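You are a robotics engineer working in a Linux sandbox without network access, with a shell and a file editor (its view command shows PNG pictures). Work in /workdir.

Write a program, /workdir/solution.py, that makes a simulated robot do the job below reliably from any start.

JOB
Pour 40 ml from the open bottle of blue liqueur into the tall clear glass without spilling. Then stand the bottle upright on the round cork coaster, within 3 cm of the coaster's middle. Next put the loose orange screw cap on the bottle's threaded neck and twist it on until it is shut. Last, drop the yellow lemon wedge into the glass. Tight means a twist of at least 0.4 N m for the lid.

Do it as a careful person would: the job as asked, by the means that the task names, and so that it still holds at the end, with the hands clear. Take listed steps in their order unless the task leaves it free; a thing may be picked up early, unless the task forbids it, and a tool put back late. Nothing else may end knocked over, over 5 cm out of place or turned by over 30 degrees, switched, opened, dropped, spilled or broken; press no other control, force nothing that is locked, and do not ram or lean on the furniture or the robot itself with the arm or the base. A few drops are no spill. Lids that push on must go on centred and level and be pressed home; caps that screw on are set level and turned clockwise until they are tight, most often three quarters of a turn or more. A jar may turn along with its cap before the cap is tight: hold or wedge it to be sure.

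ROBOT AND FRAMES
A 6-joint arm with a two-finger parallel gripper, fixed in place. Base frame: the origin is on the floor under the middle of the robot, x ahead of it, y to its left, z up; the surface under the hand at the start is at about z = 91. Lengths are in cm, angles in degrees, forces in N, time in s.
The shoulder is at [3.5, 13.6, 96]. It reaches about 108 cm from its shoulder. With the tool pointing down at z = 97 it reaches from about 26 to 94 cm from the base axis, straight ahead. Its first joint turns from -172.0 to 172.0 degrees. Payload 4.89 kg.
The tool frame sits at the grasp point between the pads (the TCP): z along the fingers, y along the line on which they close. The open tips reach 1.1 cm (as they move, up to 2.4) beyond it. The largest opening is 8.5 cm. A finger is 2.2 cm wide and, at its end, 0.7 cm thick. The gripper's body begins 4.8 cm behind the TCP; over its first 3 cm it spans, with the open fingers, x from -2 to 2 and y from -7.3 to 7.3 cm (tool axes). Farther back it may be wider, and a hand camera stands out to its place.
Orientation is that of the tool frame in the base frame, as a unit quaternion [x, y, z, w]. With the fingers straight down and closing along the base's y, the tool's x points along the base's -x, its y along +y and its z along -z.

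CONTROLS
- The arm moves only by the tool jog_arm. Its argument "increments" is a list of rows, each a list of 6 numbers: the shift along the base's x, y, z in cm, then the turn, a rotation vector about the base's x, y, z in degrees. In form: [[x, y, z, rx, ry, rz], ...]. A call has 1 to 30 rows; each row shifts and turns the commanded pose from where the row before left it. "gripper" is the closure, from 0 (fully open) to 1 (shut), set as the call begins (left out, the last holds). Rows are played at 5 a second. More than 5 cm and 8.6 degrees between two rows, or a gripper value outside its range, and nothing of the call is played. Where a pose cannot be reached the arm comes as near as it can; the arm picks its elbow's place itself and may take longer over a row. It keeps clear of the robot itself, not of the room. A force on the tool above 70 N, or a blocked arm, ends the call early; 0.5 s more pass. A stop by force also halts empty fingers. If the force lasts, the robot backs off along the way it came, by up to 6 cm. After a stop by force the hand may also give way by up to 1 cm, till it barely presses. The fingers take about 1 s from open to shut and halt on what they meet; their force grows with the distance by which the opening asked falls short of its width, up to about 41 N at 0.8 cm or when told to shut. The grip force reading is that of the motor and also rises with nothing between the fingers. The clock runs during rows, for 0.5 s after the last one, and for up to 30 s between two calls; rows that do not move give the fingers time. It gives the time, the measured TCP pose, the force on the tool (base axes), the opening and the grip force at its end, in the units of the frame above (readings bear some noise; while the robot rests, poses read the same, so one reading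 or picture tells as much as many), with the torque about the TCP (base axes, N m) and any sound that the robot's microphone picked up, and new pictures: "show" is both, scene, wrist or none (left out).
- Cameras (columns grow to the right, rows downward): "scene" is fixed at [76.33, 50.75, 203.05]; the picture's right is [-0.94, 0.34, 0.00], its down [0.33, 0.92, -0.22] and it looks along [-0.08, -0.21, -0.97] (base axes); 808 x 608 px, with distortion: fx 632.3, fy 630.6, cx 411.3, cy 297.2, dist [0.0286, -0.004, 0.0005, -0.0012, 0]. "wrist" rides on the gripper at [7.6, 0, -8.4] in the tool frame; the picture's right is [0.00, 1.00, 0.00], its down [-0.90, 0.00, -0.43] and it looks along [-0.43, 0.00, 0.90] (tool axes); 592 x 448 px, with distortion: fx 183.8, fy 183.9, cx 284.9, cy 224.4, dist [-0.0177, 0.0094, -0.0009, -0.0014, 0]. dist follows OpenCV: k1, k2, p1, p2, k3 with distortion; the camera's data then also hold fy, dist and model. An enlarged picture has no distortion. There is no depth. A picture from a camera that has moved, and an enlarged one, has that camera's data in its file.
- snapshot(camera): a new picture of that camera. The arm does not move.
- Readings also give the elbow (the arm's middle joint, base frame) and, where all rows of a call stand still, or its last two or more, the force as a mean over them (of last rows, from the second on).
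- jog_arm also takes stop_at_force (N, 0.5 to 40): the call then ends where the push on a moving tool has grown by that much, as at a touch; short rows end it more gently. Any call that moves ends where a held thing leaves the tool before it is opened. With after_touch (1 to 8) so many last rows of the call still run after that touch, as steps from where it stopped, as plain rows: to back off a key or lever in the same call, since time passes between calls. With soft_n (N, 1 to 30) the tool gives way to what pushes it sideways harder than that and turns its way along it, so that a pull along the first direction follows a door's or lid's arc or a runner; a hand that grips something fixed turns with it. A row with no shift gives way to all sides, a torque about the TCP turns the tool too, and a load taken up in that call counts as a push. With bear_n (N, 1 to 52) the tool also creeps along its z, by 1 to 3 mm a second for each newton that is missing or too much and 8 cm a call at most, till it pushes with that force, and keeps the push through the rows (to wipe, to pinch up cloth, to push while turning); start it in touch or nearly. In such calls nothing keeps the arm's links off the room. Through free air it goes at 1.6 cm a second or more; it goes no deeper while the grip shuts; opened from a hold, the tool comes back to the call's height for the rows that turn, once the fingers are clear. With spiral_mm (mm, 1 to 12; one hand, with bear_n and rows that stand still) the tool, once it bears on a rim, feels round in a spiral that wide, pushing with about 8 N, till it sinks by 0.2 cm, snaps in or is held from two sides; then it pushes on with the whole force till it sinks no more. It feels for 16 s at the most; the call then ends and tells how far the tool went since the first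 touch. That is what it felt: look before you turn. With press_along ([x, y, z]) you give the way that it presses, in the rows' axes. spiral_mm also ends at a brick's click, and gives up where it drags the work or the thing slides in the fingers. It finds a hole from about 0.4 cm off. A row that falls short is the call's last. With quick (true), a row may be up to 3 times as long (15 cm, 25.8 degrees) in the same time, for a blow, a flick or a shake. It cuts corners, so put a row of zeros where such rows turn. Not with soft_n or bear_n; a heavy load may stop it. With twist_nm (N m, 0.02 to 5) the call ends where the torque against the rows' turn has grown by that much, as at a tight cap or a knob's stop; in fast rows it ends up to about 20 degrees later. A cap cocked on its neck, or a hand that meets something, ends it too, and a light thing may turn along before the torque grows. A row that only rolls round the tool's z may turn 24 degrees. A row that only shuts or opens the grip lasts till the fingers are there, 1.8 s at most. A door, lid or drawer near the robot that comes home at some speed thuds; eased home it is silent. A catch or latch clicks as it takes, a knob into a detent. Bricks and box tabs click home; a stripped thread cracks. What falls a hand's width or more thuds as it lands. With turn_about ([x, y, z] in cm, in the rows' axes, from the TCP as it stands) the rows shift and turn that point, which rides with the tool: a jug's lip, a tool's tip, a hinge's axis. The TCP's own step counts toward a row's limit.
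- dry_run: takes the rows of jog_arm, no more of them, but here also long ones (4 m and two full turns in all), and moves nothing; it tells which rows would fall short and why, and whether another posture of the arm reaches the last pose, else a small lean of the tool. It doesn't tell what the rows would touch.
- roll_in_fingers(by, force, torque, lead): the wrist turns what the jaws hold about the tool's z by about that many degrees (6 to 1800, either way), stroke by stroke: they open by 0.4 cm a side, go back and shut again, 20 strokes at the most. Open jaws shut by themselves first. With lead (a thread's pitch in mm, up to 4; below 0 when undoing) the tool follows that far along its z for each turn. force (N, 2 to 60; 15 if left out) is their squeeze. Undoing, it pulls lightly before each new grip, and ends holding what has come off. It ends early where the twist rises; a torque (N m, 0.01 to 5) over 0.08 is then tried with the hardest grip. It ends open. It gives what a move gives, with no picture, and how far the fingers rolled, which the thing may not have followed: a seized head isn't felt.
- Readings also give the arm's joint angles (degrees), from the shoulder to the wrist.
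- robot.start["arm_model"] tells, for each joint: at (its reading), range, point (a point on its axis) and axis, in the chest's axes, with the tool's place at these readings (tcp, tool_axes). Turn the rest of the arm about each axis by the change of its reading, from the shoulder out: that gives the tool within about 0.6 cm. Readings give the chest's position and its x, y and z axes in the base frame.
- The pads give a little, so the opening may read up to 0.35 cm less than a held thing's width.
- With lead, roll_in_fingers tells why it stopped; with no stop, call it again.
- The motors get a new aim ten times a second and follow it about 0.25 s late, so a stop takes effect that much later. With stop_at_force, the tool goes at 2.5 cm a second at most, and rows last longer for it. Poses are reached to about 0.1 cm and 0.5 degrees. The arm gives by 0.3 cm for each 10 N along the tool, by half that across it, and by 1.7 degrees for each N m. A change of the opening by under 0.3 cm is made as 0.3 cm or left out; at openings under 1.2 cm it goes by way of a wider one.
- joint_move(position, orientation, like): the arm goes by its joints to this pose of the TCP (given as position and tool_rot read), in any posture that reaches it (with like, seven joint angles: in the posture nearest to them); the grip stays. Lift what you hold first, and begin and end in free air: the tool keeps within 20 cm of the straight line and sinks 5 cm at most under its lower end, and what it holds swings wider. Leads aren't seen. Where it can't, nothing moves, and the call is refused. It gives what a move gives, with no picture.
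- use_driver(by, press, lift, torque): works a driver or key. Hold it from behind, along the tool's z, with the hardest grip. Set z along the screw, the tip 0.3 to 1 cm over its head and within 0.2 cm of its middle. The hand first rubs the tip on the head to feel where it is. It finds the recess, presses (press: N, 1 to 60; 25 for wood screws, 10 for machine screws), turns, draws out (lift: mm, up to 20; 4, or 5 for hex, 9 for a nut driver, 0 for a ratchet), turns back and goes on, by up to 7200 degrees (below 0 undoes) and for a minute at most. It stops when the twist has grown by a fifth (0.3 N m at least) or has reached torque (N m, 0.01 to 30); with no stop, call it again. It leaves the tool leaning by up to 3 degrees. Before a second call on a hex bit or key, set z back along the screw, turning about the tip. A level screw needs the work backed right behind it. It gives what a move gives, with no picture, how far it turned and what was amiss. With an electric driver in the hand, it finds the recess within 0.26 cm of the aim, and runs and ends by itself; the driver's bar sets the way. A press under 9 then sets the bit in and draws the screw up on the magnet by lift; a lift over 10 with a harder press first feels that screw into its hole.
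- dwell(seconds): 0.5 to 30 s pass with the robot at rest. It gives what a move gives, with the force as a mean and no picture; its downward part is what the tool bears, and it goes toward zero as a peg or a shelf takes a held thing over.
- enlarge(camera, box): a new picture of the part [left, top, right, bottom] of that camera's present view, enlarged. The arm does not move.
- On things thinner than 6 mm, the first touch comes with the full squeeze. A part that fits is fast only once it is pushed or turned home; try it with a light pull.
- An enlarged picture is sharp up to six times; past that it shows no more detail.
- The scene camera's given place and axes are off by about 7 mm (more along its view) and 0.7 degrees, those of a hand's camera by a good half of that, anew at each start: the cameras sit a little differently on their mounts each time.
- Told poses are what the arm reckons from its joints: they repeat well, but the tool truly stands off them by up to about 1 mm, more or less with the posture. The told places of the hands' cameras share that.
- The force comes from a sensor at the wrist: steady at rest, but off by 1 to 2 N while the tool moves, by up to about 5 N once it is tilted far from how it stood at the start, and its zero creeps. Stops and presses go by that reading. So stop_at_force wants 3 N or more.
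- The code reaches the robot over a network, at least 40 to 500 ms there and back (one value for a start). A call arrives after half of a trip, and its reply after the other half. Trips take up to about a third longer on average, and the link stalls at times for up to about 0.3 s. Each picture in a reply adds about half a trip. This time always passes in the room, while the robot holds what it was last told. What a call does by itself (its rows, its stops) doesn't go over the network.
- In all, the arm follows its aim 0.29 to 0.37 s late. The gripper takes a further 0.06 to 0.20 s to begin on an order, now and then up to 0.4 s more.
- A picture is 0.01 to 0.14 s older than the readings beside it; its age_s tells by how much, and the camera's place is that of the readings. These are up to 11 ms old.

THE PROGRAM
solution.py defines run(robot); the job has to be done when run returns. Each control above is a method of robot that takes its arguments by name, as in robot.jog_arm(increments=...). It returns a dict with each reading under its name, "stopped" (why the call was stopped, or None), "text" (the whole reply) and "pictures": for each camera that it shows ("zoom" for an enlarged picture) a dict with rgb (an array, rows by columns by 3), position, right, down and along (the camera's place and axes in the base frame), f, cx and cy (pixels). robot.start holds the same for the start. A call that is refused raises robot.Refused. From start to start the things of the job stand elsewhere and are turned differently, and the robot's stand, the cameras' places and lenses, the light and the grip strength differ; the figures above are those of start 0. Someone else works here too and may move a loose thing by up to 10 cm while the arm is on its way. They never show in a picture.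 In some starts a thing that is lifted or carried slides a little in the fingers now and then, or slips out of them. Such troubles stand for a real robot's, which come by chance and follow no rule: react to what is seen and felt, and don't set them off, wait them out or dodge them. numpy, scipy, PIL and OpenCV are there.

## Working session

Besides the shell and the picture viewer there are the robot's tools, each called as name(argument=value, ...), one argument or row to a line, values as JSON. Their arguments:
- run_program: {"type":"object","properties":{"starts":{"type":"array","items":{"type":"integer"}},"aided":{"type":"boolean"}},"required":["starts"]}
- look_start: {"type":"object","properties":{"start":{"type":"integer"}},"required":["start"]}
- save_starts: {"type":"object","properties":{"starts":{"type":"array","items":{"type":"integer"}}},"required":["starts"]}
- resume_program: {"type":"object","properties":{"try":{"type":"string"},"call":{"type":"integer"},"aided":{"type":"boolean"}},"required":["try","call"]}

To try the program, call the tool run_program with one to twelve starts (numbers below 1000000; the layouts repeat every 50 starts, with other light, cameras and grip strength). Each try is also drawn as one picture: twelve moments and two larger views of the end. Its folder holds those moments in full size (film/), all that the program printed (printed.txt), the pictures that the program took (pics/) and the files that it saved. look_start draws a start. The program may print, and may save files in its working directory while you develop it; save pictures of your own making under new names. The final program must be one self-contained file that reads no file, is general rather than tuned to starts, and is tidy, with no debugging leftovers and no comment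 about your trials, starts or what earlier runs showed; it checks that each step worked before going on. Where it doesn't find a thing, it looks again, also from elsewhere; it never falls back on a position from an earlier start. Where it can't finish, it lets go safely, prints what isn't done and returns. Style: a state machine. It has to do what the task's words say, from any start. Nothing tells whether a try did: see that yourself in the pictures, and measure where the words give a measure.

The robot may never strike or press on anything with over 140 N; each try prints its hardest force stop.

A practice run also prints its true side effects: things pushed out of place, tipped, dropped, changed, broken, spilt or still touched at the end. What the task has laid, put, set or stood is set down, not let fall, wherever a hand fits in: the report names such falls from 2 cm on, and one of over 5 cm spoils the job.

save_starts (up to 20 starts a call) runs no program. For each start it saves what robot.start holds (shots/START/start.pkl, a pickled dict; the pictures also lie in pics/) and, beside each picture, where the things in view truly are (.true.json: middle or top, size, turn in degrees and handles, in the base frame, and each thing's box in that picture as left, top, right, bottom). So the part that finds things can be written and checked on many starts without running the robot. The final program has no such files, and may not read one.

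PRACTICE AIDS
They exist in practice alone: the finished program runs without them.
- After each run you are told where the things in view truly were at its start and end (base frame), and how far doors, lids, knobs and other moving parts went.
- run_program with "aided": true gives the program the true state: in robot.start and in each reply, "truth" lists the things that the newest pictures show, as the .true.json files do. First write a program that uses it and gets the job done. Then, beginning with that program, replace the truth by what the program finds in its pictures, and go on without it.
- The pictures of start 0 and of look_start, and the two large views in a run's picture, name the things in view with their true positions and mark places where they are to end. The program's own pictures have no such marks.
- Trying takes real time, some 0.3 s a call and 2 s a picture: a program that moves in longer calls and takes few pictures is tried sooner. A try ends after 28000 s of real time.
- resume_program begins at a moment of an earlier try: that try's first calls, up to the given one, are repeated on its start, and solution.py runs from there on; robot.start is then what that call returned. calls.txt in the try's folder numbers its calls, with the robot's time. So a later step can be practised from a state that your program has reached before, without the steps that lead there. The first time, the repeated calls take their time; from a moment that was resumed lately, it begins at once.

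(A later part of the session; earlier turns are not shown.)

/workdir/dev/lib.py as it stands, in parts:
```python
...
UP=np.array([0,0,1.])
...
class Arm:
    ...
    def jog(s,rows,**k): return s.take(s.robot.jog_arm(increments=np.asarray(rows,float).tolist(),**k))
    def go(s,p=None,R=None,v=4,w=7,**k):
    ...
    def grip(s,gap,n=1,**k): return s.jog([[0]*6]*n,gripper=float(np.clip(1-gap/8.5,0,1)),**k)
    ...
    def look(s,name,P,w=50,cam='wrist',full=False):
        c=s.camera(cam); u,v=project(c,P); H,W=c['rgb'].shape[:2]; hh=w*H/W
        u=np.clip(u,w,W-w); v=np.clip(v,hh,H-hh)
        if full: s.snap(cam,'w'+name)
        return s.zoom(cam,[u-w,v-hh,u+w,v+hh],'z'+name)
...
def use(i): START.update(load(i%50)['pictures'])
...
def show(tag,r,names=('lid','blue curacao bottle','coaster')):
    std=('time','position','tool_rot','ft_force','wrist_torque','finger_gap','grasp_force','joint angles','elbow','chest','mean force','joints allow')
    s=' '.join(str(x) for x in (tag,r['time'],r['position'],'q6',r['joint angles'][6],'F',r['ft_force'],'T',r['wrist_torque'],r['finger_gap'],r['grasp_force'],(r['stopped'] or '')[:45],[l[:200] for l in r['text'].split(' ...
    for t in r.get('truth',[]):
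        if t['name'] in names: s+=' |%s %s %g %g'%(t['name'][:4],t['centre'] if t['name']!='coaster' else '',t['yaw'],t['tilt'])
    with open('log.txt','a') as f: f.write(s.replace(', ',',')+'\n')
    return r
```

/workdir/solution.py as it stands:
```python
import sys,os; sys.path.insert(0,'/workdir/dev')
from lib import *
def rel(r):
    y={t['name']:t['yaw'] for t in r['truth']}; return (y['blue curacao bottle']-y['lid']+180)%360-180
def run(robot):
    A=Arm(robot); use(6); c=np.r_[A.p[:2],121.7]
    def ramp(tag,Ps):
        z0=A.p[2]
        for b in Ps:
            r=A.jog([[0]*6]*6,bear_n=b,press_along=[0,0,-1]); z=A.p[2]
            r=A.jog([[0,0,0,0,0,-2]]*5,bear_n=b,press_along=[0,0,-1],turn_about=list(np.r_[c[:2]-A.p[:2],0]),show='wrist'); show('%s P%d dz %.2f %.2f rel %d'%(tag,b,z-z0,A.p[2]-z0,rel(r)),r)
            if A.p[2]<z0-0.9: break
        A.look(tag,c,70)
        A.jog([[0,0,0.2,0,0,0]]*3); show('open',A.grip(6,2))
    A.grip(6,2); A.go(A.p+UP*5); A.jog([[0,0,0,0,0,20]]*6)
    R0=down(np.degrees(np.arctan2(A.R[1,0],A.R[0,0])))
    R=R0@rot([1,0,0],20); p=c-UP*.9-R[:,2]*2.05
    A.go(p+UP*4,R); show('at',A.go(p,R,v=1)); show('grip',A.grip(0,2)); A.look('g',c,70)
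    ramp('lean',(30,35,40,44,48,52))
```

View /workdir/dev/m.jpg

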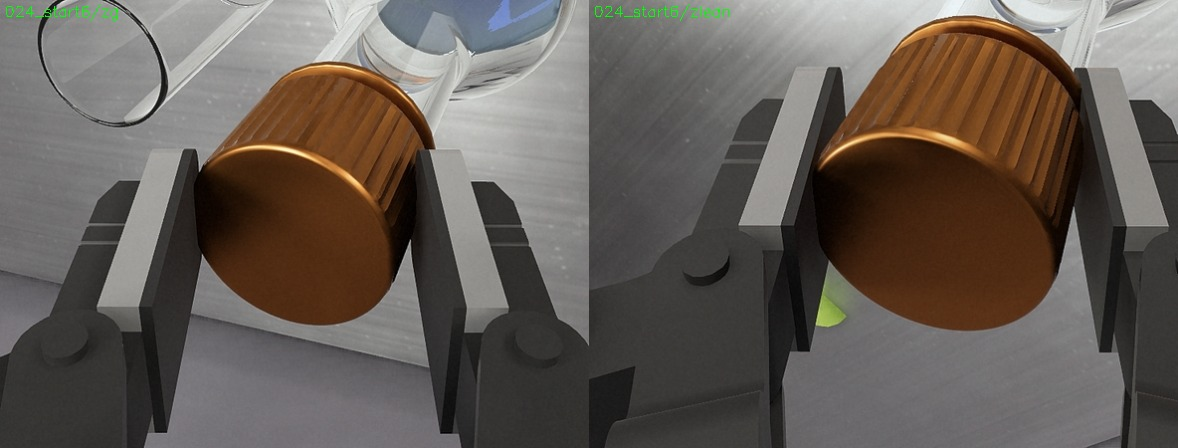

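```bash
cd /workdir; for d in 013_start0 014_start0 016_start6 017_start6 018_start6 019_start6 020_start6 021_start6; do echo "== $d"; [ -f runs/$d/log.txt ] && (sed -n '/def run/,$p' runs/$d/solution.py | cut -c1-260; cut -c1-175 runs/$d/log.txt | tail -32); done
```

```text
== 013_start0
def run(robot):
    A=Arm(robot); use(0)
    show('start',A.r)
    for k in range(5):
        r=A.jog([[0,0,0,0,0,-2]]*4,bear_n=40); show('turn40',r)
    for b in (46,52,52):
        r=A.jog([[0,0,0,0,0,0]]*5,bear_n=b); show('bear%d'%b,r)
        for k in range(2):
            r=A.jog([[0,0,0,0,0,-2]]*4,bear_n=b); show('turn',r)
    show('dw',robot.dwell(seconds=1))
    show('dw',robot.dwell(seconds=3))
    show('back',A.jog([[0,0,0,0,0,0.5]]*2))
    show('up',A.jog([[0,0,0.3,0,0,0]]*5))
    show('open',A.grip(5.5,2))
    show('up',A.go(A.p+UP*5))
    A.look('k5',A.p-UP*6,70)
start 179.3 [70.06,26.08,122.16] q6 57.8 F [0.8,0.3,26.2] T [-0.19,0.21,0.04] 3.39 40.6   |blue [70.1,26.1,106.5] 97 0 |coas  -139 0 |lid [70.1,26.1,120.6] 29 0
turn40 180.8 [70.07,26.08,122.12] q6 65.9 F [-0.1,1.2,39.6] T [-0.1,0.2,0.06] 3.39 40.9   |blue [70.1,26.1,106.5] 97 0 |coas  -139 0 |lid [70.1,26.1,120.5] 21 0
turn40 182.3 [70.08,26.08,122.11] q6 74.1 F [0.7,0.3,39.3] T [-0.14,0.08,0.03] 3.39 40.8   |blue [70.1,26.1,106.5] 97 0 |coas  -140 0 |lid [70.1,26.1,120.5] 13 0
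turn40 183.9 [70.06,26.06,122.09] q6 82.0 F [0.5,0.7,39.8] T [-0.28,0.05,0.11] 3.39 41.0   |blue [70.1,26.1,106.5] 96 0 |coas  -140 0 |lid [70.1,26.0,120.5] 5 0
turn40 185.5 [70.08,26.06,122.05] q6 89.9 F [-0.7,0.0,40.2] T [-0.29,0.2,0.15] 3.39 40.5   |blue [70.1,26.0,106.5] 95 0 |coas  -140 0 |lid [70.1,26.0,120.5] -2 0
turn40 187.0 [70.06,26.07,121.98] q6 97.4 F [0.1,-1.1,39.7] T [-0.08,0.23,0.33] 3.39 40.7   |blue [70.1,26.1,106.5] 93 0 |coas  -140 0 |lid [70.1,26.1,120.5] -8 0
bear46 188.8 [70.05,26.03,121.94] q6 98.0 F [0.0,0.2,45.6] T [-0.04,0.21,0.03] 3.39 40.7   |blue [70.1,26.0,106.5] 92 0 |coas  -141 0 |lid [70.1,26.0,120.5] -9 0
turn 190.4 [70.07,26.1,121.29] q6 105.6 F [-0.5,-0.8,34.9] T [-0.02,0.09,0.16] 3.39 40.3   |blue [70.1,26.0,106.5] 90 0 |coas  -141 0 |lid [70.1,26.1,120.5] -13 0
turn 192.0 [70.04,26.03,121.06] q6 113.3 F [0.4,-0.2,42.8] T [-0.12,0.16,0.37] 3.46 40.9   |blue [70.0,26.0,106.5] 88 0 |coas  -142 0 |lid [70.0,26.0,120.5] -17 0
bear52 193.7 [70.03,26.08,120.24] q6 114.1 F [1.4,0.1,47.0] T [-0.03,0.27,0.1] 3.39 40.5   |blue [70.0,26.0,106.5] 87 0 |coas  -142 0 |lid [70.0,26.0,120.5] -18 0
turn 195.2 [70.17,26.13,118.27] q6 121.8 F [-0.1,0.2,28.0] T [0.07,0.04,0.17] 3.52 38.2   |blue [70.1,26.0,106.4] 85 0 |coas  -142 0 |lid [70.1,26.0,120.5] -19 0
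turn 196.8 [70.14,26.1,118.19] q6 129.5 F [1.0,-0.3,50.0] T [-0.24,-0.18,0.34] 3.52 38.3   |blue [70.0,26.0,106.4] 80 0 |coas  -144 0 |lid [70.0,26.0,120.5] -25 0
bear52 198.5 [70.14,26.09,118.18] q6 130.2 F [0.7,0.2,52.0] T [-0.24,-0.17,0.03] 3.52 39.1   |blue [70.0,26.0,106.4] 79 0 |coas  -144 0 |lid [70.0,26.0,120.5] -26 0
turn 200.1 [70.12,26.1,118.17] q6 137.5 F [0.6,-0.3,50.6] T [-0.24,-0.13,0.35] 3.52 38.8   |blue [70.0,26.0,106.4] 72 0 |coas  -146 0 |lid [70.0,26.0,120.5] -33 0
turn 201.6 [70.16,26.09,118.16] q6 145.5 F [0.2,-0.1,52.8] T [-0.18,-0.05,0.31] 3.52 38.2   |blue [70.0,26.0,106.4] 65 0 |coas  -147 0 |lid [70.0,26.0,120.5] -41 0
dw 203.2 [70.15,26.09,118.15] q6 146.2 F [0.1,-0.1,52.7] T [-0.17,-0.05,0.02] 3.52 38.2   |blue [70.0,26.0,106.4] 64 0 |coas  -148 0 |lid [70.0,26.0,120.5] -41 0
dw 206.8 [70.15,26.09,118.14] q6 146.2 F [0.2,-0.1,51.8] T [-0.12,-0.1,0.01] 3.52 39.0   |blue [70.0,26.0,106.4] 64 0 |coas  -148 0 |lid [70.0,26.0,120.5] -41 0
back 207.9 [70.15,26.07,118.14] q6 145.6 F [0.5,0.0,52.7] T [-0.19,-0.06,-0.1] 3.52 38.6   |blue [70.0,26.0,106.4] 64 0 |coas  -148 0 |lid [70.0,26.0,120.5] -41 0
up 209.6 [70.22,26.07,118.18] q6 145.2 F [0.6,0.1,22.6] T [-0.11,-0.4,0.03] 3.52 38.7   |blue [70.0,26.0,106.4] 65 0 |coas  -147 0 |lid [70.1,26.0,120.5] -41 0
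open 212.0 [70.21,26.07,118.21] q6 145.2 F [0.2,0.0,-0.1] T [-0.02,0.03,0.02] 5.5 0.1   |blue [69.9,26.0,106.5] 65 0 |coas  -147 0 |lid [69.9,26.0,120.5] -41 0
up 213.2 [70.2,26.09,121.97] q6 145.1 F [0.0,0.3,-0.1] T [-0.06,0.01,0.0] 5.5 0.0   |blue [69.9,26.0,106.5] 65 0 |coas  -147 0 |lid [69.9,26.0,120.5] -41 0
== 014_start0
def run(robot):
    A=Arm(robot); use(0)
    show('start',A.r)
    r=A.jog([[0,0,0,0,0,-2]]*14,bear_n=25,twist_nm=0.15); show('snug',r)
    t=0.2
    for b in (25,30,35,40):
        while True:
            r=A.jog([[0,0,0,0,0,0]]*6,bear_n=b); t0=r['wrist_torque'][2]
            r=A.jog([[0,0,0,0,0,-1.5]]*5,bear_n=b,twist_nm=t); r['text']=''; st=r['stopped']; r['stopped']=st and st[:17]; show('b%d t%.2f+%.2f'%(b,t,t0),r)
            if not st: break
            t+=0.04
start 179.3 [70.06,26.08,122.16] q6 57.8 F [0.8,0.3,26.2] T [-0.19,0.21,0.04] 3.39 40.6   |blue [70.1,26.1,106.5] 97 0 |coas  -139 0 |lid [70.1,26.1,120.6] 29 0
snug 182.9 [70.08,26.07,122.14] q6 84.6 F [-0.1,0.3,1.5] T [-0.06,-0.06,-0.07] 3.39 40.9 stopped in row 14: the torque grew by the amount asked; the commanded pose is now the 
b25 t0.20+-0.01 185.9 [70.12,26.01,122.14] q6 85.4 F [-0.5,0.3,3.0] T [-0.09,0.22,-0.08] 3.39 41.0 stopped in row 3: [''] |blue [70.1,26.0,106.5] 97 0 |coas  -140 0 |lid [70.1
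b25 t0.24+0.03 189.0 [70.08,25.97,122.15] q6 86.5 F [-0.1,0.2,2.1] T [-0.08,0.15,-0.06] 3.39 40.9 stopped in row 3: [''] |blue [70.1,26.0,106.5] 97 0 |coas  -140 0 |lid [70.1,
b25 t0.28+0.01 192.1 [69.95,25.99,122.14] q6 88.0 F [0.0,0.5,1.7] T [-0.03,0.02,-0.09] 3.39 41.0 stopped in row 3: [''] |blue [70.0,26.0,106.5] 97 0 |coas  -140 0 |lid [70.0,2
b25 t0.32+0.01 196.2 [69.93,25.9,122.11] q6 94.7 F [0.2,-1.1,25.9] T [-0.24,0.26,0.23] 3.39 40.6  [''] |blue [70.0,25.9,106.5] 92 0 |coas  -140 0 |lid [70.0,25.9,120.5] -6 0
b30 t0.32+0.05 199.5 [69.93,25.94,122.11] q6 97.9 F [-0.6,-0.8,3.7] T [-0.03,0.12,-0.03] 3.39 41.0 stopped in row 4: [''] |blue [70.0,25.9,106.5] 90 0 |coas  -140 0 |lid [69.9
b30 t0.36+0.03 202.7 [69.83,25.86,122.1] q6 100.0 F [0.1,-0.2,2.8] T [-0.05,0.15,-0.08] 3.39 40.7 stopped in row 4: [''] |blue [69.9,25.8,106.5] 89 0 |coas  -141 0 |lid [69.9,
b30 t0.40+0.01 206.8 [69.74,25.71,122.1] q6 106.6 F [0.7,-1.0,29.3] T [-0.15,0.57,0.17] 3.39 40.3  [''] |blue [69.8,25.7,106.5] 82 0 |coas  -141 0 |lid [69.8,25.7,120.5] -18 0
b35 t0.40+0.04 211.3 [69.65,25.7,122.04] q6 114.3 F [-1.2,-1.9,34.7] T [-0.12,0.58,0.23] 3.46 40.9  [''] |blue [69.7,25.6,106.5] 75 0 |coas  -142 0 |lid [69.7,25.7,120.5] -26 
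b40 t0.40+0.06 214.6 [69.75,25.72,122.02] q6 117.5 F [-0.8,-0.4,3.8] T [-0.06,0.22,-0.02] 3.46 40.9 stopped in row 4: [''] |blue [69.8,25.7,106.5] 74 0 |coas  -143 0 |lid [69.
b40 t0.44+0.03 218.7 [69.63,25.6,121.94] q6 124.0 F [-1.6,-1.3,39.7] T [-0.05,0.48,0.29] 3.46 40.7  [''] |blue [69.7,25.6,106.5] 69 0 |coas  -143 0 |lid [69.6,25.6,120.5] -34 
== 016_start6
def run(robot):
    A=Arm(robot); use(6)
    B=np.array([38.5,51.3,91]); C=np.array([54.8,35.9,91.6]); h=heading(55)
    A.jmove(B-h*15+UP*45,side(55),-1)
    r=A.go(B-h*15+UP*12,show='wrist'); B[:2]=get(r,'blue curacao bottle')[:2]
    A.go(B-h*8+UP*12); A.go(B+UP*12,v=1.5); show('grip',A.grip(0,2)); show('lift',A.go(A.p+UP*3,v=1))
    show('over',A.go(C+UP*14,side(40),v=3,show='scene'))
    show('down',A.go(C+UP*11,v=0.4,stop_at_force=6))
    show('down',A.jog([[0,0,-.05,0,0,0]]*4,stop_at_force=6))
    show('rest',robot.dwell(seconds=1))
    A.grip(8.5,2); A.go(A.p-heading(40)*10); A.go(A.p+UP*35)
    r=A.jmove(np.array([50,8,125.]),down(-30),1); r=A.go([55,8,110],show='wrist'); K=get(r,'lid'); K[2]=91; B=get(r,'blue curacao bottle'); B[2]=121.4
    A.grip(5.5,2); A.go(K+UP*8); A.go(K+UP*2.85,v=1)
    show('grip',A.grip(0,2)); 
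    A.go(K+UP*37); A.go(B+UP*5.5,down(10),show='wrist')
    show('touch',A.go(B+UP*0,v=0.3,stop_at_force=6))
    show('bear',A.jog([[0]*6]*5,bear_n=15))
    for k in range(12):
        r=A.jog([[0,0,0,0,0,-5]]*6,bear_n=20,twist_nm=0.15); show('turn',r)
        if r['stopped']: break
grip 11.7 [38.43,51.26,103.07] q6 0.0 F [-3.3,3.5,-1.2] T [0.25,-0.18,-0.47] 7.28 33.4   |blue [38.5,51.3,105.9] -42 0 |coas  -30 0
lift 13.1 [38.4,51.24,105.98] q6 0.0 F [-2.4,3.7,-12.7] T [0.27,-0.22,-0.47] 7.28 34.1   |blue [38.4,51.3,108.8] -42 0 |coas  -30 0
over 15.5 [54.88,35.87,105.56] q6 0.1 F [-2.5,3.9,-12.3] T [0.12,-0.2,-0.52] 7.28 33.9   |blue [54.9,35.9,108.4] -57 0 |coas  -30 0 |lid [60.8,11.3,92.2] -135 0
down 17.8 [54.85,35.95,103.66] q6 0.0 F [-2.4,3.5,-9.7] T [0.14,-0.18,-0.45] 7.28 34.0 stopped in row 7: the force on the tool chang  |blue [54.9,36.0,106.5] -57 0 |coas  -30 
down 19.4 [54.84,35.96,103.65] q6 0.0 F [-2.5,3.4,-10.1] T [0.1,-0.19,-0.49] 7.28 33.7 stopped in row 4: the force on the tool chang  |blue [54.9,36.0,106.5] -57 0 |coas  -30 
rest 21.2 [54.84,35.96,103.66] q6 0.0 F [-2.6,3.2,-11.4] T [0.11,-0.17,-0.45] 7.28 33.9   |blue [54.9,36.0,106.5] -57 0 |coas  -30 0 |lid [60.8,11.3,92.2] -135 0
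grip 40.6 [60.73,11.27,93.92] q6 -152.4 F [-0.1,0.1,0.8] T [-0.01,-0.02,0.02] 3.41 33.6   |blue [54.9,36.0,106.5] -57 0 |coas  -30 0 |lid [60.8,11.3,92.2] -135 0
touch 48.8 [55.02,36.02,124.27] q6 -166.0 F [-0.1,-0.1,1.0] T [0.02,-0.06,0.01] 3.41 33.1 stopped in row 12: the force on the tool chan  |blue [54.9,36.0,106.5] -57 0 |coas  -
bear 50.6 [54.95,36.0,124.24] q6 -166.1 F [-0.4,-0.1,14.9] T [0.14,0.06,0.0] 3.41 33.5   |blue [54.9,36.0,106.5] -57 0 |coas  -30 0 |lid [55.0,36.0,122.5] -95 0
turn 52.6 [54.93,36.03,122.5] q6 -136.2 F [-1.3,0.3,19.7] T [0.17,0.18,0.02] 3.41 33.6   |blue [54.9,36.0,106.5] -57 0 |coas  -30 0 |lid [55.0,36.0,120.8] -125 0
turn 54.6 [54.98,36.01,122.46] q6 -106.3 F [-0.6,1.1,23.0] T [-0.17,0.12,0.05] 3.41 34.1   |blue [55.0,36.0,106.5] -58 0 |coas  -30 0 |lid [55.0,36.0,120.8] -155 0
turn 56.7 [54.96,36.0,122.42] q6 -76.1 F [-0.4,0.9,19.0] T [-0.06,-0.15,0.06] 3.41 34.1   |blue [55.0,36.0,106.5] -58 0 |coas  -30 0 |lid [55.0,35.9,120.7] 175 0
turn 58.7 [54.99,35.96,122.39] q6 -46.0 F [-1.0,1.1,19.1] T [-0.11,-0.08,0.02] 3.41 33.7   |blue [55.0,35.9,106.5] -59 0 |coas  -30 0 |lid [55.0,35.9,120.7] 145 0
turn 60.8 [54.99,35.92,122.36] q6 -16.2 F [0.0,0.5,19.5] T [-0.05,0.01,0.04] 3.41 33.4   |blue [55.0,35.9,106.5] -59 0 |coas  -31 0 |lid [55.0,35.9,120.7] 115 0
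turn 62.8 [54.99,35.94,122.33] q6 13.6 F [0.0,0.2,19.4] T [-0.11,-0.07,0.04] 3.41 33.6   |blue [55.0,35.9,106.5] -60 0 |coas  -31 0 |lid [54.9,35.9,120.6] 86 0
turn 64.8 [54.94,35.96,122.3] q6 44.0 F [0.4,-0.9,19.8] T [-0.09,0.18,0.06] 3.41 33.6   |blue [54.9,36.0,106.5] -60 0 |coas  -31 0 |lid [54.9,36.0,120.6] 55 0
turn 66.9 [54.9,35.93,122.27] q6 73.9 F [0.2,-0.3,19.1] T [-0.05,0.13,0.04] 3.41 33.9   |blue [54.9,35.9,106.5] -61 0 |coas  -31 0 |lid [54.9,35.9,120.6] 25 0
turn 69.2 [54.92,35.93,122.25] q6 103.4 F [-0.3,0.3,1.0] T [-0.08,-0.03,0.0] 3.41 33.3 stopped in row 6: the torque grew by the amou  |blue [54.9,36.0,106.5] -61 0 |coas  -31 
== 017_start6
def run(robot):
    A=Arm(robot); use(6)
    show('start',A.r)
    for b in (27,30,33,36,39):
        r=A.jog([[0,0,0,0,0,0]]*6,bear_n=b); z=A.p[2]
        r=A.jog([[0,0,0,0,0,-2]]*5,bear_n=b); show('b%d z%.2f'%(b,z),r)
        if A.p[2]<121.7: break
    A.jog([[0,0,0.3,0,0,0]]*3); A.grip(5,2); A.go(A.p+UP*4); A.go(R=down(10)); show('up',A.grip(1.9,2))
    A.look('a',A.p-UP*3,60)
    show('touch',A.go(A.p-UP*4,v=0.4,stop_at_force=6))
    for b in (40,46,52):
        r=A.jog([[0,0,0,0,0,0]]*8,bear_n=b); z=A.p[2]
        r=A.jog([[0,0,0,0,0,-2]]*6,bear_n=b); show('tips b%d z%.2f'%(b,z),r)
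    A.look('b',A.p-UP*3,60)
    t=0.3
    while True:
        r=A.jog([[0,0,0,0,0,0]]*8,bear_n=52); t0=r['wrist_torque'][2]
        r=A.jog([[0,0,0,0,0,-1.5]]*5,bear_n=52,twist_nm=t); show('t%.2f+%.2f'%(t,t0),r)
        if not r['stopped']: break
        t+=0.06
start 69.2 [54.92,35.93,122.24] q6 103.4 F [-0.3,0.3,1.0] T [-0.08,-0.03,0.0] 3.41 33.5 stopped in row 6: the torque grew by the amou  |blue [54.9,36.0,106.5] -61 0 |coas  -31
b27 z122.22 73.0 [54.95,35.9,122.17] q6 112.6 F [-0.9,-0.1,27.0] T [-0.04,0.06,0.22] 3.41 33.9   |blue [55.0,35.9,106.5] -63 0 |coas  -31 0 |lid [54.9,35.9,120.5] -12 0
b30 z122.16 76.9 [54.9,35.92,122.08] q6 122.6 F [-0.7,-1.5,29.6] T [-0.1,0.1,0.29] 3.41 33.5   |blue [54.9,35.9,106.5] -68 0 |coas  -32 0 |lid [54.9,35.9,120.5] -20 0
b33 z122.07 80.8 [54.9,35.92,121.95] q6 132.5 F [-1.2,0.3,31.5] T [0.02,0.07,0.31] 3.41 33.3   |blue [54.9,35.9,106.5] -74 0 |coas  -33 0 |lid [54.9,35.9,120.5] -28 0
b36 z121.94 84.6 [54.91,35.94,121.33] q6 142.8 F [-0.3,0.5,29.7] T [0.0,0.06,0.17] 3.44 33.7   |blue [54.9,35.9,106.5] -77 0 |coas  -34 0 |lid [54.9,35.9,120.5] -30 0
up 93.0 [55.1,35.81,124.89] q6 175.2 F [-0.2,0.2,-0.3] T [-0.04,-0.04,0.02] 1.92 0.1   |blue [54.9,35.9,106.5] -77 0 |coas  -34 0 |lid [54.9,35.9,120.5] -31 0
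touch 94.8 [55.05,35.82,124.13] q6 175.2 F [-0.7,-0.3,1.0] T [0.03,-0.08,0.0] 1.92 0.2 stopped in row 4: the force on the tool chang  |blue [55.0,35.9,106.5] -77 0 |coas  -34 
tips b40 z124.06 98.9 [54.97,35.67,124.08] q6 175.1 F [-0.1,2.0,39.7] T [-0.07,0.1,0.0] 1.8 6.9  ['out of reach,approached as far as the arm can: row 1 (row 1: joint 6 at its 
tips b46 z124.07 102.4 [55.0,35.52,124.06] q6 175.3 F [-1.2,4.0,45.7] T [-0.05,0.17,0.01] 1.8 7.0  ['out of reach,approached as far as the arm can: row 1 (row 1: joint 6 at it
tips b52 z124.06 105.9 [55.1,35.3,124.07] q6 175.2 F [-1.2,4.6,50.7] T [-0.01,0.19,0.0] 1.8 7.0  ['out of reach,approached as far as the arm can: row 1 (row 1: joint 6 at its 
t0.30+-0.02 109.6 [55.18,35.07,124.08] q6 175.1 F [-1.8,4.3,51.3] T [0.05,0.22,-0.01] 1.77 6.5  ['out of reach,approached as far as the arm can: row 1 (row 1: joint 6 at its e
== 018_start6
def run(robot):
    A=Arm(robot); use(6)
    A.grip(5,2); A.go(A.p+UP*4); A.jog([[0,0,0,0,0,20]]*8); show('up',A.grip(2.0,2))
    show('touch',A.go(A.p-UP*4,v=0.4,stop_at_force=6))
    for b in (40,46,52):
        r=A.jog([[0,0,0,0,0,0]]*8,bear_n=b); z=A.p[2]
        r=A.jog([[0,0,0,0,0,-2]]*7,bear_n=b); show('tips b%d z%.2f'%(b,z),r)
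    A.look('b',A.p-UP*3,60)
    t=0.3
    while True:
        r=A.jog([[0,0,0,0,0,0]]*8,bear_n=52); t0=r['wrist_torque'][2]
        r=A.jog([[0,0,0,0,0,-1.5]]*5,bear_n=52,twist_nm=t); show('t%.2f+%.2f'%(t,t0),r)
        if not r['stopped']: break
        t+=0.06
up 75.9 [54.93,35.96,126.2] q6 -56.9 F [-0.2,-0.4,-0.3] T [0.06,-0.04,0.01] 2.01 0.0   |blue [55.0,36.0,106.5] -61 0 |coas  -31 0 |lid [55.0,36.0,120.5] -4 0
touch 78.1 [54.96,35.95,124.15] q6 -56.9 F [-0.5,-0.1,0.6] T [0.0,-0.08,0.02] 2.01 0.0 stopped in row 7: the force on the tool chang  |blue [55.0,36.0,106.5] -61 0 |coas  -31 
tips b40 z124.07 83.4 [54.82,35.87,124.06] q6 -43.7 F [-0.2,0.8,39.4] T [-0.14,-0.03,0.21] 1.8 3.7   |blue [55.0,35.9,106.5] -63 0 |coas  -32 0 |lid [55.0,35.9,120.5] -13 0
tips b46 z124.05 88.0 [54.83,35.89,124.04] q6 -29.6 F [0.7,-0.4,45.5] T [-0.27,-0.04,0.24] 1.83 5.0   |blue [55.0,35.9,106.5] -67 0 |coas  -32 0 |lid [55.0,35.9,120.5] -18 0
tips b52 z124.03 92.7 [54.89,35.83,124.04] q6 -15.3 F [2.8,0.4,51.7] T [-0.37,-0.19,0.25] 1.83 5.3   |blue [54.9,35.8,106.5] -71 0 |coas  -33 0 |lid [54.9,35.8,120.5] -23 0
t0.30+0.02 96.7 [54.95,35.87,124.12] q6 -14.0 F [-0.6,-0.4,4.0] T [-0.09,-0.07,0.03] 1.64 0.1 stopped in row 3: the torque grew by the amou  |blue [54.9,35.9,106.5] -72 0 |coa
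t0.36+-0.01 100.4 [54.98,35.8,124.13] q6 -12.9 F [-0.1,-0.1,6.0] T [-0.07,0.03,0.03] 1.64 0.0 stopped in row 3: the torque grew by the amou  |blue [54.9,35.8,106.5] -72 0 |coa
t0.42+0.02 106.5 [54.98,35.66,124.03] q6 -5.5 F [1.3,0.2,50.7] T [-0.55,0.14,0.21] 1.83 6.3   |blue [54.9,35.8,106.5] -75 0 |coas  -34 0 |lid [54.9,35.8,120.5] -27 0
== 019_start6
def run(robot):
    A=Arm(robot); use(6)
    A.grip(5,2); A.jog([[0,0,0,0,0,20]]*8)
    show('deep',A.go(A.p-UP*6,v=0.4,stop_at_force=6))
    A.look('a',A.p+UP*2,100,full=True)
    A.go(np.r_[A.p[:2],120.]); show('grip',A.grip(0,2)); A.look('b',A.p+UP*1,80)
    for b in (30,52,52):
        r=A.jog([[0,0,0,0,0,0]]*8,bear_n=b); show('bear',r)
    A.look('c',A.p+UP*2,100)
    for k in range(3):
        r=A.jog([[0,0,0,0,0,-2]]*5,bear_n=52); show('deep',r)
    t=0.4
    while True:
        r=A.jog([[0,0,0,0,0,0]]*8,bear_n=52); t0=r['wrist_torque'][2]
        r=A.jog([[0,0,0,0,0,-1.5]]*5,bear_n=52,twist_nm=t); show('t%.2f+%.2f'%(t,t0),r)
        if not r['stopped']: break
        t+=0.06
deep 77.2 [55.01,35.99,116.91] q6 -56.9 F [-0.1,0.2,1.4] T [-0.02,-0.03,0.02] 4.99 0.2 stopped in row 15: the force on the tool chan  |blue [55.0,36.0,106.5] -61 0 |coas  -31 
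grip 80.8 [54.97,35.95,119.97] q6 -56.9 F [-0.7,-0.2,0.0] T [0.03,-0.09,0.01] 3.41 33.7   |blue [55.0,36.0,106.5] -61 0 |coas  -31 0 |lid [55.0,36.0,120.5] -4 0
bear 83.6 [54.93,35.93,119.23] q6 -56.8 F [-0.2,0.3,23.9] T [0.01,-0.01,-0.03] 3.35 34.0   |blue [54.9,35.9,106.5] -60 0 |coas  -31 0 |lid [54.9,35.9,120.5] -3 0
bear 86.1 [54.9,35.9,118.25] q6 -56.9 F [-0.2,0.4,51.7] T [-0.2,0.02,0.01] 3.47 32.1   |blue [54.9,35.9,106.4] -60 0 |coas  -31 0 |lid [54.9,35.9,120.5] -3 0
bear 88.5 [54.9,35.91,118.24] q6 -56.9 F [-0.2,0.4,51.6] T [-0.14,0.0,0.01] 3.47 32.2   |blue [54.9,35.9,106.4] -60 0 |coas  -31 0 |lid [54.9,35.9,120.5] -2 0
deep 90.3 [55.0,36.02,118.26] q6 -53.3 F [-1.0,-0.4,2.3] T [-0.19,0.0,-0.01] 3.53 32.2 stopped in row 4: the force on the tool passe ['stops so far: 1,the hardest at 70 N'] |b
deep 92.1 [54.89,35.98,118.17] q6 -44.0 F [-1.2,-0.6,50.7] T [-0.16,0.32,0.23] 3.53 32.4  ['stops so far: 1,the hardest at 70 N'] |blue [54.9,36.0,106.4] -64 0 |coas  -32 0 |l
deep 93.9 [54.91,35.98,118.14] q6 -34.0 F [-1.7,-0.5,50.9] T [0.02,0.31,0.29] 3.53 31.7  ['stops so far: 1,the hardest at 70 N'] |blue [55.0,36.0,106.4] -70 0 |coas  -34 0 |li
t0.40+0.01 97.6 [55.05,36.04,118.2] q6 -32.4 F [-0.7,-1.0,4.7] T [-0.05,0.07,-0.02] 3.53 32.3 stopped in row 3: the torque grew by the amou ['stops so far: 1,the hardest at 70
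t0.46+0.00 101.5 [55.08,36.05,118.18] q6 -31.2 F [-0.8,-0.7,4.7] T [-0.1,0.11,-0.04] 3.53 32.2 stopped in row 3: the torque grew by the amou ['stops so far: 1,the hardest at 7
t0.52+0.00 105.3 [55.2,36.0,118.18] q6 -30.0 F [-0.8,0.6,3.9] T [-0.17,0.07,-0.05] 3.53 32.2 stopped in row 4: the torque grew by the amou ['stops so far: 1,the hardest at 70 
t0.58+0.01 109.1 [55.29,36.02,118.17] q6 -28.3 F [-1.3,-0.2,4.3] T [-0.05,0.02,-0.06] 3.53 31.5 stopped in row 4: the torque grew by the amou ['stops so far: 1,the hardest at 
t0.64+0.03 113.8 [55.36,36.07,118.1] q6 -21.6 F [-1.0,-0.1,53.8] T [-0.23,0.38,0.29] 3.53 31.6  ['stops so far: 1,the hardest at 70 N'] |blue [55.4,36.1,106.4] -81 0 |coas  -3
== 020_start6
def run(robot):
    A=Arm(robot); use(6); c=A.p.copy()
    A.grip(5,2); A.go(A.p+UP*3); A.jog([[0,0,0,0,0,20]]*8)
    t=0.4
    for gap in (2.6,3.0):
        show('up',A.grip(gap,2)); A.go(np.r_[c[:2],125.2])
        show('touch',A.go(A.p-UP*3,v=0.4,stop_at_force=6))
        r=A.jog([[0,0,0,0,0,0]]*12,bear_n=52); show('bear',r); A.look('b%g'%gap,A.p-UP*3,60)
        r=A.jog([[0,0,0,0,0,-2]]*9,bear_n=52); show('turn',r)
        while True:
            r=A.jog([[0,0,0,0,0,0]]*10,bear_n=52); t0=r['wrist_torque'][2]
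            r=A.jog([[0,0,0,0,0,-1.5]]*5,bear_n=52,twist_nm=t); show('t%.2f+%.2f'%(t,t0),r)
            if not r['stopped']: break
            t+=0.04
        A.jog([[0,0,0.5,0,0,0]]*6)
up 75.9 [54.96,35.98,125.2] q6 -56.8 F [-0.3,-0.2,-0.4] T [0.03,-0.06,0.01] 2.6 0.1   |blue [55.0,36.0,106.5] -61 0 |coas  -31 0 |lid [55.0,36.0,120.5] -4 0
touch 78.7 [54.91,35.95,124.1] q6 -56.8 F [-0.4,0.5,1.1] T [-0.05,-0.12,0.02] 2.6 0.2 stopped in row 5: the force on the tool chang  |blue [54.9,35.9,106.5] -61 0 |coas  -31 0
bear 82.8 [54.73,35.85,124.04] q6 -56.8 F [1.6,2.1,58.3] T [-0.1,-0.03,-0.01] 2.33 18.7   |blue [54.9,35.9,106.5] -61 0 |coas  -31 0 |lid [54.9,35.9,120.5] -4 0
turn 86.3 [54.82,35.91,123.42] q6 -39.0 F [-1.8,1.2,38.0] T [-0.05,0.01,0.11] 4.68 13.5   |blue [55.1,35.9,106.5] -64 0 |coas  -32 0 |lid [55.1,35.9,120.5] -16 0
t0.40+0.04 90.4 [54.98,35.93,119.33] q6 -37.5 F [-0.8,0.8,9.6] T [-0.15,-0.09,-0.01] 8.77 0.1 stopped in row 3: the torque grew by the amou  |blue [55.2,35.8,106.5] -66 0 |coa
t0.44+0.02 94.6 [55.17,35.99,119.26] q6 -35.7 F [-1.0,0.3,9.8] T [-0.13,-0.07,0.01] 8.77 0.1 stopped in row 3: the torque grew by the amou  |blue [55.3,35.9,106.5] -67 0 |coas
t0.48+-0.01 99.1 [55.45,35.92,119.24] q6 -32.6 F [-1.0,1.1,11.0] T [-0.2,-0.04,-0.02] 8.8 0.2 stopped in row 4: the torque grew by the amou  |blue [55.4,35.9,106.5] -69 0 |coa
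t0.52+0.00 104.2 [55.7,35.86,118.76] q6 -25.1 F [-0.1,2.4,51.2] T [-0.79,-0.34,0.26] 8.8 0.1   |blue [55.6,35.9,106.5] -76 0 |coas  -33 0 |lid [55.6,35.8,120.5] -28 1
up 112.8 [55.67,35.93,119.87] q6 -24.9 F [-0.6,0.4,6.9] T [-0.09,0.0,0.01] 8.68 1.5   |blue [55.7,35.9,106.5] -76 0 |coas  -33 0 |lid [55.7,35.9,120.5] -29 0
touch 116.2 [55.0,35.93,123.85] q6 -24.7 F [0.0,0.3,1.2] T [-0.06,-0.02,0.01] 3.04 0.6 stopped in row 4: the force on the tool chang  |blue [55.7,35.9,106.5] -76 0 |coas  -33 
bear 120.1 [55.23,35.85,121.45] q6 -25.2 F [-1.8,1.8,8.3] T [0.01,0.15,0.03] 3.41 6.6   |blue [55.9,35.7,106.5] -77 1 |coas  -33 0 |lid [56.1,35.5,120.6] -30 1
turn 123.0 [55.49,35.73,120.11] q6 -6.9 F [-3.2,4.7,52.0] T [-0.25,0.17,0.03] 3.6 11.1   |blue [56.3,35.5,106.5] -88 2 |coas  -34 0 |lid [56.3,35.2,120.6] -40 2
t0.52+-0.01 128.1 [55.59,35.74,120.11] q6 0.8 F [-0.5,4.6,51.9] T [-0.21,0.17,0.05] 3.6 10.8   |blue [56.5,35.4,106.5] -95 1 |coas  -34 0 |lid [56.3,35.1,120.6] -47 1
== 021_start6
def run(robot):
    A=Arm(robot); use(6)
    def back(n):
        A.jog([[0]*6]*5,bear_n=33)
        r=A.jog([[0,0,0,0,0,4]]*5+[[0,0,0,0,0,10]]*n,bear_n=33); show('back rel %d'%rel(r),r)
        r=A.jog([[0,0,0.3,0,0,0]]*3); A.grip(4.5,2); A.go(np.r_[A.p[:2],122.1]); A.grip(0,2)
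    back(7)
    A.jog([[0]*6]*8,bear_n=30)
    r=A.jog([[0,0,0,0,0,-23]]*5,bear_n=30); show('fast30 rel %d'%rel(r),r)
    back(8)
    A.jog([[0]*6]*8,bear_n=34)
    r=A.jog([[0,0,0,0,0,-23]]*5,bear_n=34); show('fast34 rel %d'%rel(r),r)
    back(8)
    A.jog([[0]*6]*8,bear_n=34)
    try:
        r=A.jog([[0,0,0,0,0,-40]]*3,quick=True); show('quick rel %d'%rel(r),r)
    except robot.Refused as e: print(e)
back rel -146 74.2 [54.89,35.89,122.26] q6 13.3 F [0.8,1.0,35.0] T [-0.07,0.02,-0.07] 3.41 33.5   |blue [54.9,35.9,106.5] -60 0 |coas  -31 0 |lid [54.9,35.9,120.6] 86 0
fast30 rel -48 84.9 [54.92,35.88,121.24] q6 127.4 F [-0.3,-1.2,27.8] T [-0.03,0.15,0.36] 3.41 33.9   |blue [54.9,35.9,106.5] -74 0 |coas  -31 0 |lid [54.9,35.9,120.5] -26 0
back rel -143 90.2 [54.94,35.94,121.18] q6 28.2 F [0.9,0.3,33.6] T [-0.17,0.19,-0.08] 3.41 33.3   |blue [54.9,35.9,106.5] -72 0 |coas  -31 0 |lid [54.9,35.9,120.6] 71 0
fast34 rel -48 100.9 [54.93,35.95,121.09] q6 142.3 F [-1.3,-0.9,31.7] T [0.03,0.09,0.37] 3.41 33.7   |blue [54.9,35.9,106.5] -87 0 |coas  -31 0 |lid [54.9,35.9,120.5] -39 0
back rel -48 106.1 [54.9,35.9,120.81] q6 43.8 F [-2.2,-0.2,31.8] T [-0.23,0.07,-0.3] 3.41 34.1   |blue [54.9,35.9,106.5] 4 0 |coas  -30 0 |lid [54.9,35.9,120.5] 52 0
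```

```bash
cd /workdir; for d in 014_start0 018_start6 019_start6 020_start6 022_start6 023_start6; do echo "== $d"; python - <<E
import re
for l in open('runs/$d/log.txt'):
    m=re.search(r'\|blue \S+ (\S+) .*\|lid \S+ (\S+) ',l)
    print(l[:105].split('stopped')[0].split("['")[0],'STOP' if 'stopped' in l else '', 'rel',(float(m[1])-float(m[2])) if m else '', m[1] if m else '')
E
done; ls runs/020_start6 runs/020_start6/pics
```

```text
== 014_start0
start 179.3 [70.06,26.08,122.16] q6 57.8 F [0.8,0.3,26.2] T [-0.19,0.21,0.04] 3.39 40.6   |blue [70.1,26.  rel 68.0 97
snug 182.9 [70.08,26.07,122.14] q6 84.6 F [-0.1,0.3,1.5] T [-0.06,-0.06,-0.07] 3.39 40.9  STOP rel 95.0 97
b25 t0.20+-0.01 185.9 [70.12,26.01,122.14] q6 85.4 F [-0.5,0.3,3.0] T [-0.09,0.22,-0.08] 3.39 41.0 stoppe STOP rel 95.0 97
b25 t0.24+0.03 189.0 [70.08,25.97,122.15] q6 86.5 F [-0.1,0.2,2.1] T [-0.08,0.15,-0.06] 3.39 40.9  STOP rel 96.0 97
b25 t0.28+0.01 192.1 [69.95,25.99,122.14] q6 88.0 F [0.0,0.5,1.7] T [-0.03,0.02,-0.09] 3.39 41.0  STOP rel 98.0 97
b25 t0.32+0.01 196.2 [69.93,25.9,122.11] q6 94.7 F [0.2,-1.1,25.9] T [-0.24,0.26,0.23] 3.39 40.6    rel 98.0 92
b30 t0.32+0.05 199.5 [69.93,25.94,122.11] q6 97.9 F [-0.6,-0.8,3.7] T [-0.03,0.12,-0.03] 3.39 41.0 stoppe STOP rel 99.0 90
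b30 t0.36+0.03 202.7 [69.83,25.86,122.1] q6 100.0 F [0.1,-0.2,2.8] T [-0.05,0.15,-0.08] 3.39 40.7  STOP rel 101.0 89
b30 t0.40+0.01 206.8 [69.74,25.71,122.1] q6 106.6 F [0.7,-1.0,29.3] T [-0.15,0.57,0.17] 3.39 40.3    rel 100.0 82
b35 t0.40+0.04 211.3 [69.65,25.7,122.04] q6 114.3 F [-1.2,-1.9,34.7] T [-0.12,0.58,0.23] 3.46 40.9    rel 101.0 75
b40 t0.40+0.06 214.6 [69.75,25.72,122.02] q6 117.5 F [-0.8,-0.4,3.8] T [-0.06,0.22,-0.02] 3.46 40.9 stopp STOP rel 102.0 74
b40 t0.44+0.03 218.7 [69.63,25.6,121.94] q6 124.0 F [-1.6,-1.3,39.7] T [-0.05,0.48,0.29] 3.46 40.7    rel 103.0 69
== 018_start6
up 75.9 [54.93,35.96,126.2] q6 -56.9 F [-0.2,-0.4,-0.3] T [0.06,-0.04,0.01] 2.01 0.0   |blue [55.0,36.0,1  rel -57.0 -61
touch 78.1 [54.96,35.95,124.15] q6 -56.9 F [-0.5,-0.1,0.6] T [0.0,-0.08,0.02] 2.01 0.0  STOP rel -57.0 -61
tips b40 z124.07 83.4 [54.82,35.87,124.06] q6 -43.7 F [-0.2,0.8,39.4] T [-0.14,-0.03,0.21] 1.8 3.7   |blu  rel -50.0 -63
tips b46 z124.05 88.0 [54.83,35.89,124.04] q6 -29.6 F [0.7,-0.4,45.5] T [-0.27,-0.04,0.24] 1.83 5.0   |bl  rel -49.0 -67
tips b52 z124.03 92.7 [54.89,35.83,124.04] q6 -15.3 F [2.8,0.4,51.7] T [-0.37,-0.19,0.25] 1.83 5.3   |blu  rel -48.0 -71
t0.30+0.02 96.7 [54.95,35.87,124.12] q6 -14.0 F [-0.6,-0.4,4.0] T [-0.09,-0.07,0.03] 1.64 0.1  STOP rel -48.0 -72
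t0.36+-0.01 100.4 [54.98,35.8,124.13] q6 -12.9 F [-0.1,-0.1,6.0] T [-0.07,0.03,0.03] 1.64 0.0  STOP rel -47.0 -72
t0.42+0.02 106.5 [54.98,35.66,124.03] q6 -5.5 F [1.3,0.2,50.7] T [-0.55,0.14,0.21] 1.83 6.3   |blue [54.9  rel -48.0 -75
== 019_start6
deep 77.2 [55.01,35.99,116.91] q6 -56.9 F [-0.1,0.2,1.4] T [-0.02,-0.03,0.02] 4.99 0.2  STOP rel -57.0 -61
grip 80.8 [54.97,35.95,119.97] q6 -56.9 F [-0.7,-0.2,0.0] T [0.03,-0.09,0.01] 3.41 33.7   |blue [55.0,36.  rel -57.0 -61
bear 83.6 [54.93,35.93,119.23] q6 -56.8 F [-0.2,0.3,23.9] T [0.01,-0.01,-0.03] 3.35 34.0   |blue [54.9,35  rel -57.0 -60
bear 86.1 [54.9,35.9,118.25] q6 -56.9 F [-0.2,0.4,51.7] T [-0.2,0.02,0.01] 3.47 32.1   |blue [54.9,35.9,1  rel -57.0 -60
bear 88.5 [54.9,35.91,118.24] q6 -56.9 F [-0.2,0.4,51.6] T [-0.14,0.0,0.01] 3.47 32.2   |blue [54.9,35.9,  rel -58.0 -60
deep 90.3 [55.0,36.02,118.26] q6 -53.3 F [-1.0,-0.4,2.3] T [-0.19,0.0,-0.01] 3.53 32.2  STOP rel -55.0 -60
deep 92.1 [54.89,35.98,118.17] q6 -44.0 F [-1.2,-0.6,50.7] T [-0.16,0.32,0.23] 3.53 32.4    rel -51.0 -64
deep 93.9 [54.91,35.98,118.14] q6 -34.0 F [-1.7,-0.5,50.9] T [0.02,0.31,0.29] 3.53 31.7    rel -48.0 -70
t0.40+0.01 97.6 [55.05,36.04,118.2] q6 -32.4 F [-0.7,-1.0,4.7] T [-0.05,0.07,-0.02] 3.53 32.3  STOP rel -48.0 -72
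t0.46+0.00 101.5 [55.08,36.05,118.18] q6 -31.2 F [-0.8,-0.7,4.7] T [-0.1,0.11,-0.04] 3.53 32.2  STOP rel -48.0 -73
t0.52+0.00 105.3 [55.2,36.0,118.18] q6 -30.0 F [-0.8,0.6,3.9] T [-0.17,0.07,-0.05] 3.53 32.2  STOP rel -48.0 -74
t0.58+0.01 109.1 [55.29,36.02,118.17] q6 -28.3 F [-1.3,-0.2,4.3] T [-0.05,0.02,-0.06] 3.53 31.5  STOP rel -48.0 -76
t0.64+0.03 113.8 [55.36,36.07,118.1] q6 -21.6 F [-1.0,-0.1,53.8] T [-0.23,0.38,0.29] 3.53 31.6    rel -47.0 -81
== 020_start6
up 75.9 [54.96,35.98,125.2] q6 -56.8 F [-0.3,-0.2,-0.4] T [0.03,-0.06,0.01] 2.6 0.1   |blue [55.0,36.0,10  rel -57.0 -61
touch 78.7 [54.91,35.95,124.1] q6 -56.8 F [-0.4,0.5,1.1] T [-0.05,-0.12,0.02] 2.6 0.2  STOP rel -57.0 -61
bear 82.8 [54.73,35.85,124.04] q6 -56.8 F [1.6,2.1,58.3] T [-0.1,-0.03,-0.01] 2.33 18.7   |blue [54.9,35.  rel -57.0 -61
turn 86.3 [54.82,35.91,123.42] q6 -39.0 F [-1.8,1.2,38.0] T [-0.05,0.01,0.11] 4.68 13.5   |blue [55.1,35.  rel -48.0 -64
t0.40+0.04 90.4 [54.98,35.93,119.33] q6 -37.5 F [-0.8,0.8,9.6] T [-0.15,-0.09,-0.01] 8.77 0.1  STOP rel -48.0 -66
t0.44+0.02 94.6 [55.17,35.99,119.26] q6 -35.7 F [-1.0,0.3,9.8] T [-0.13,-0.07,0.01] 8.77 0.1  STOP rel -48.0 -67
t0.48+-0.01 99.1 [55.45,35.92,119.24] q6 -32.6 F [-1.0,1.1,11.0] T [-0.2,-0.04,-0.02] 8.8 0.2  STOP rel -47.0 -69
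t0.52+0.00 104.2 [55.7,35.86,118.76] q6 -25.1 F [-0.1,2.4,51.2] T [-0.79,-0.34,0.26] 8.8 0.1   |blue [55.  rel -48.0 -76
up 112.8 [55.67,35.93,119.87] q6 -24.9 F [-0.6,0.4,6.9] T [-0.09,0.0,0.01] 8.68 1.5   |blue [55.7,35.9,10  rel -47.0 -76
touch 116.2 [55.0,35.93,123.85] q6 -24.7 F [0.0,0.3,1.2] T [-0.06,-0.02,0.01] 3.04 0.6  STOP rel -47.0 -76
bear 120.1 [55.23,35.85,121.45] q6 -25.2 F [-1.8,1.8,8.3] T [0.01,0.15,0.03] 3.41 6.6   |blue [55.9,35.7,  rel -47.0 -77
turn 123.0 [55.49,35.73,120.11] q6 -6.9 F [-3.2,4.7,52.0] T [-0.25,0.17,0.03] 3.6 11.1   |blue [56.3,35.5  rel -48.0 -88
t0.52+-0.01 128.1 [55.59,35.74,120.11] q6 0.8 F [-0.5,4.6,51.9] T [-0.21,0.17,0.05] 3.6 10.8   |blue [56.  rel -48.0 -95
== 022_start6
grip 81.2 [54.49,35.89,127.12] q6 -175.4 F [-2.3,2.6,-0.9] T [-0.15,-0.34,-0.33] 0.0 27.4   |blue [55.0,3  rel -57.0 -61
side P30 dz -3.24 -3.32 rel -57 85.0 [54.28,35.93,123.8] q6 -167.2 F [-0.4,4.8,29.9] T [0.06,-0.69,-0.18]  rel  
open 89.7 [54.28,35.96,124.15] q6 -167.2 F [-1.7,3.3,4.2] T [-0.25,-0.4,-0.27] 5.05 0.0   |blue [55.0,34.  rel -57.0 -61
== 023_start6
grip 81.7 [54.3,35.41,121.4] q6 -0.3 F [-2.2,3.4,-0.8] T [0.08,-0.19,-0.43] 3.41 33.3   |blue [55.0,36.0,  rel -57.0 -61
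side P30 dz -0.04 -0.08 rel -51 85.7 [54.06,35.52,121.32] q6 0.0 F [-1.1,1.6,27.7] T [0.23,-0.46,-0.18] 3  rel  
side P34 dz -0.08 -0.16 rel -49 89.6 [53.92,35.64,121.24] q6 -0.1 F [-3.0,1.4,32.7] T [0.12,-0.51,-0.05]   rel  
side P38 dz -0.17 -0.49 rel -49 93.6 [53.9,35.85,120.91] q6 -0.4 F [-1.9,1.7,36.0] T [-0.05,-0.6,-0.02] 3  rel  
side P42 dz -0.50 -1.07 rel -48 97.5 [53.91,35.97,120.33] q6 -0.7 F [-1.7,1.8,38.4] T [-0.29,-0.54,-0.03]  rel  
open 101.4 [53.99,36.04,120.33] q6 -0.8 F [-1.0,2.5,-0.5] T [-0.04,-0.14,-0.19] 4.99 0.1   |blue [54.7,36  rel -49.0 -77
runs/020_start6:
calls.txt
film
film.png
log.txt
pics
printed.txt
solution.py
zb2.6.pkl
zb3.pkl

runs/020_start6/pics:
055_zoom.json
055_zoom.png
075_zoom.json
075_zoom.png
```

```bash
cd /workdir; cat > solution.py <<'E'
import sys,os; sys.path.insert(0,'/workdir/dev')
from lib import *
def rel(r):
    y={t['name']:t['yaw'] for t in r['truth']}; return (y['blue curacao bottle']-y['lid']+180)%360-180
def run(robot):
    A=Arm(robot); use(6); c=np.r_[A.p[:2],121.7]
    A.grip(8.5,2); A.jog([[0,0,0,0,0,20]]*10)
    A.go(np.r_[c[:2],118.5])
    show('palm',A.go(A.p-UP*3,v=0.4,stop_at_force=6))
    A.look('a',A.p+UP*2,100,full=True)
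    for b in (35,44,52):
        r=A.jog([[0,0,0,0,0,0]]*8,bear_n=b)
        r=A.jog([[0,0,0,0,0,-2]]*7,bear_n=b); show('palm%d rel %d'%(b,rel(r)),r)
    t=0.35
    while True:
        r=A.jog([[0,0,0,0,0,0]]*8,bear_n=52); t0=r['wrist_torque'][2]
        r=A.jog([[0,0,0,0,0,-1.5]]*5,bear_n=52,twist_nm=t); show('t%.2f+%.2f rel %d'%(t,t0,rel(r)),r)
        if not r['stopped']: break
        t+=0.06
    A.jog([[0,0,0.3,0,0,0]]*3)
    for gap in (4.4,3.9):
        A.go(np.r_[c[:2],120.]); A.grip(gap,2)
        show('wedge',A.go(A.p-UP*4,v=0.4,stop_at_force=6))
        r=A.jog([[0,0,0,0,0,0]]*8,bear_n=52)
        r=A.jog([[0,0,0,0,0,-2]]*7,bear_n=52); show('wedge%g rel %d'%(gap,rel(r)),r)
        A.look('w%g'%gap,A.p+UP*2,100)
        t=0.4
        while True:
            r=A.jog([[0,0,0,0,0,0]]*8,bear_n=52); t0=r['wrist_torque'][2]
            r=A.jog([[0,0,0,0,0,-1.5]]*5,bear_n=52,twist_nm=t); show('t%.2f+%.2f rel %d'%(t,t0,rel(r)),r)
            if not r['stopped']: break
            t+=0.06
        A.jog([[0,0,0.3,0,0,0]]*3)
E
```

```text
(no output)
```

resume_program(
  try="016_start6",
  call=32,
  aided=true,
)

```text
start 6: the program ran to its end; ended at 168 s after 53 calls; force stops 3, the hardest at 70 N; side effects: spare blue is still touched; spare blue/cap is still touched; picture: runs/025_start6/film.png
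truly, at the start (base frame, cm): blue curacao bottle middle [38.5, 51.3, 105.9], turned -42.0 degrees; tall glass middle [70.1, 29.0, 98.5], turned 133.0 degrees; coaster middle [54.8, 35.9, 91.3], turned -30.0 degrees; lemon wedge middle [81.5, 12.2, 91.9], turned 0.0 degrees
truly, at the end (base frame, cm): blue curacao bottle middle [55.4, 36.0, 106.4], turned -139.0 degrees; tall glass middle [70.1, 29.0, 98.5], turned 133.0 degrees; coaster middle [55.4, 36.4, 91.3], turned -46.0 degrees; lemon wedge middle [81.5, 12.2, 91.9], turned 0.0 degrees; lid middle [55.3, 36.1, 120.5], turned -102.0 degrees
```

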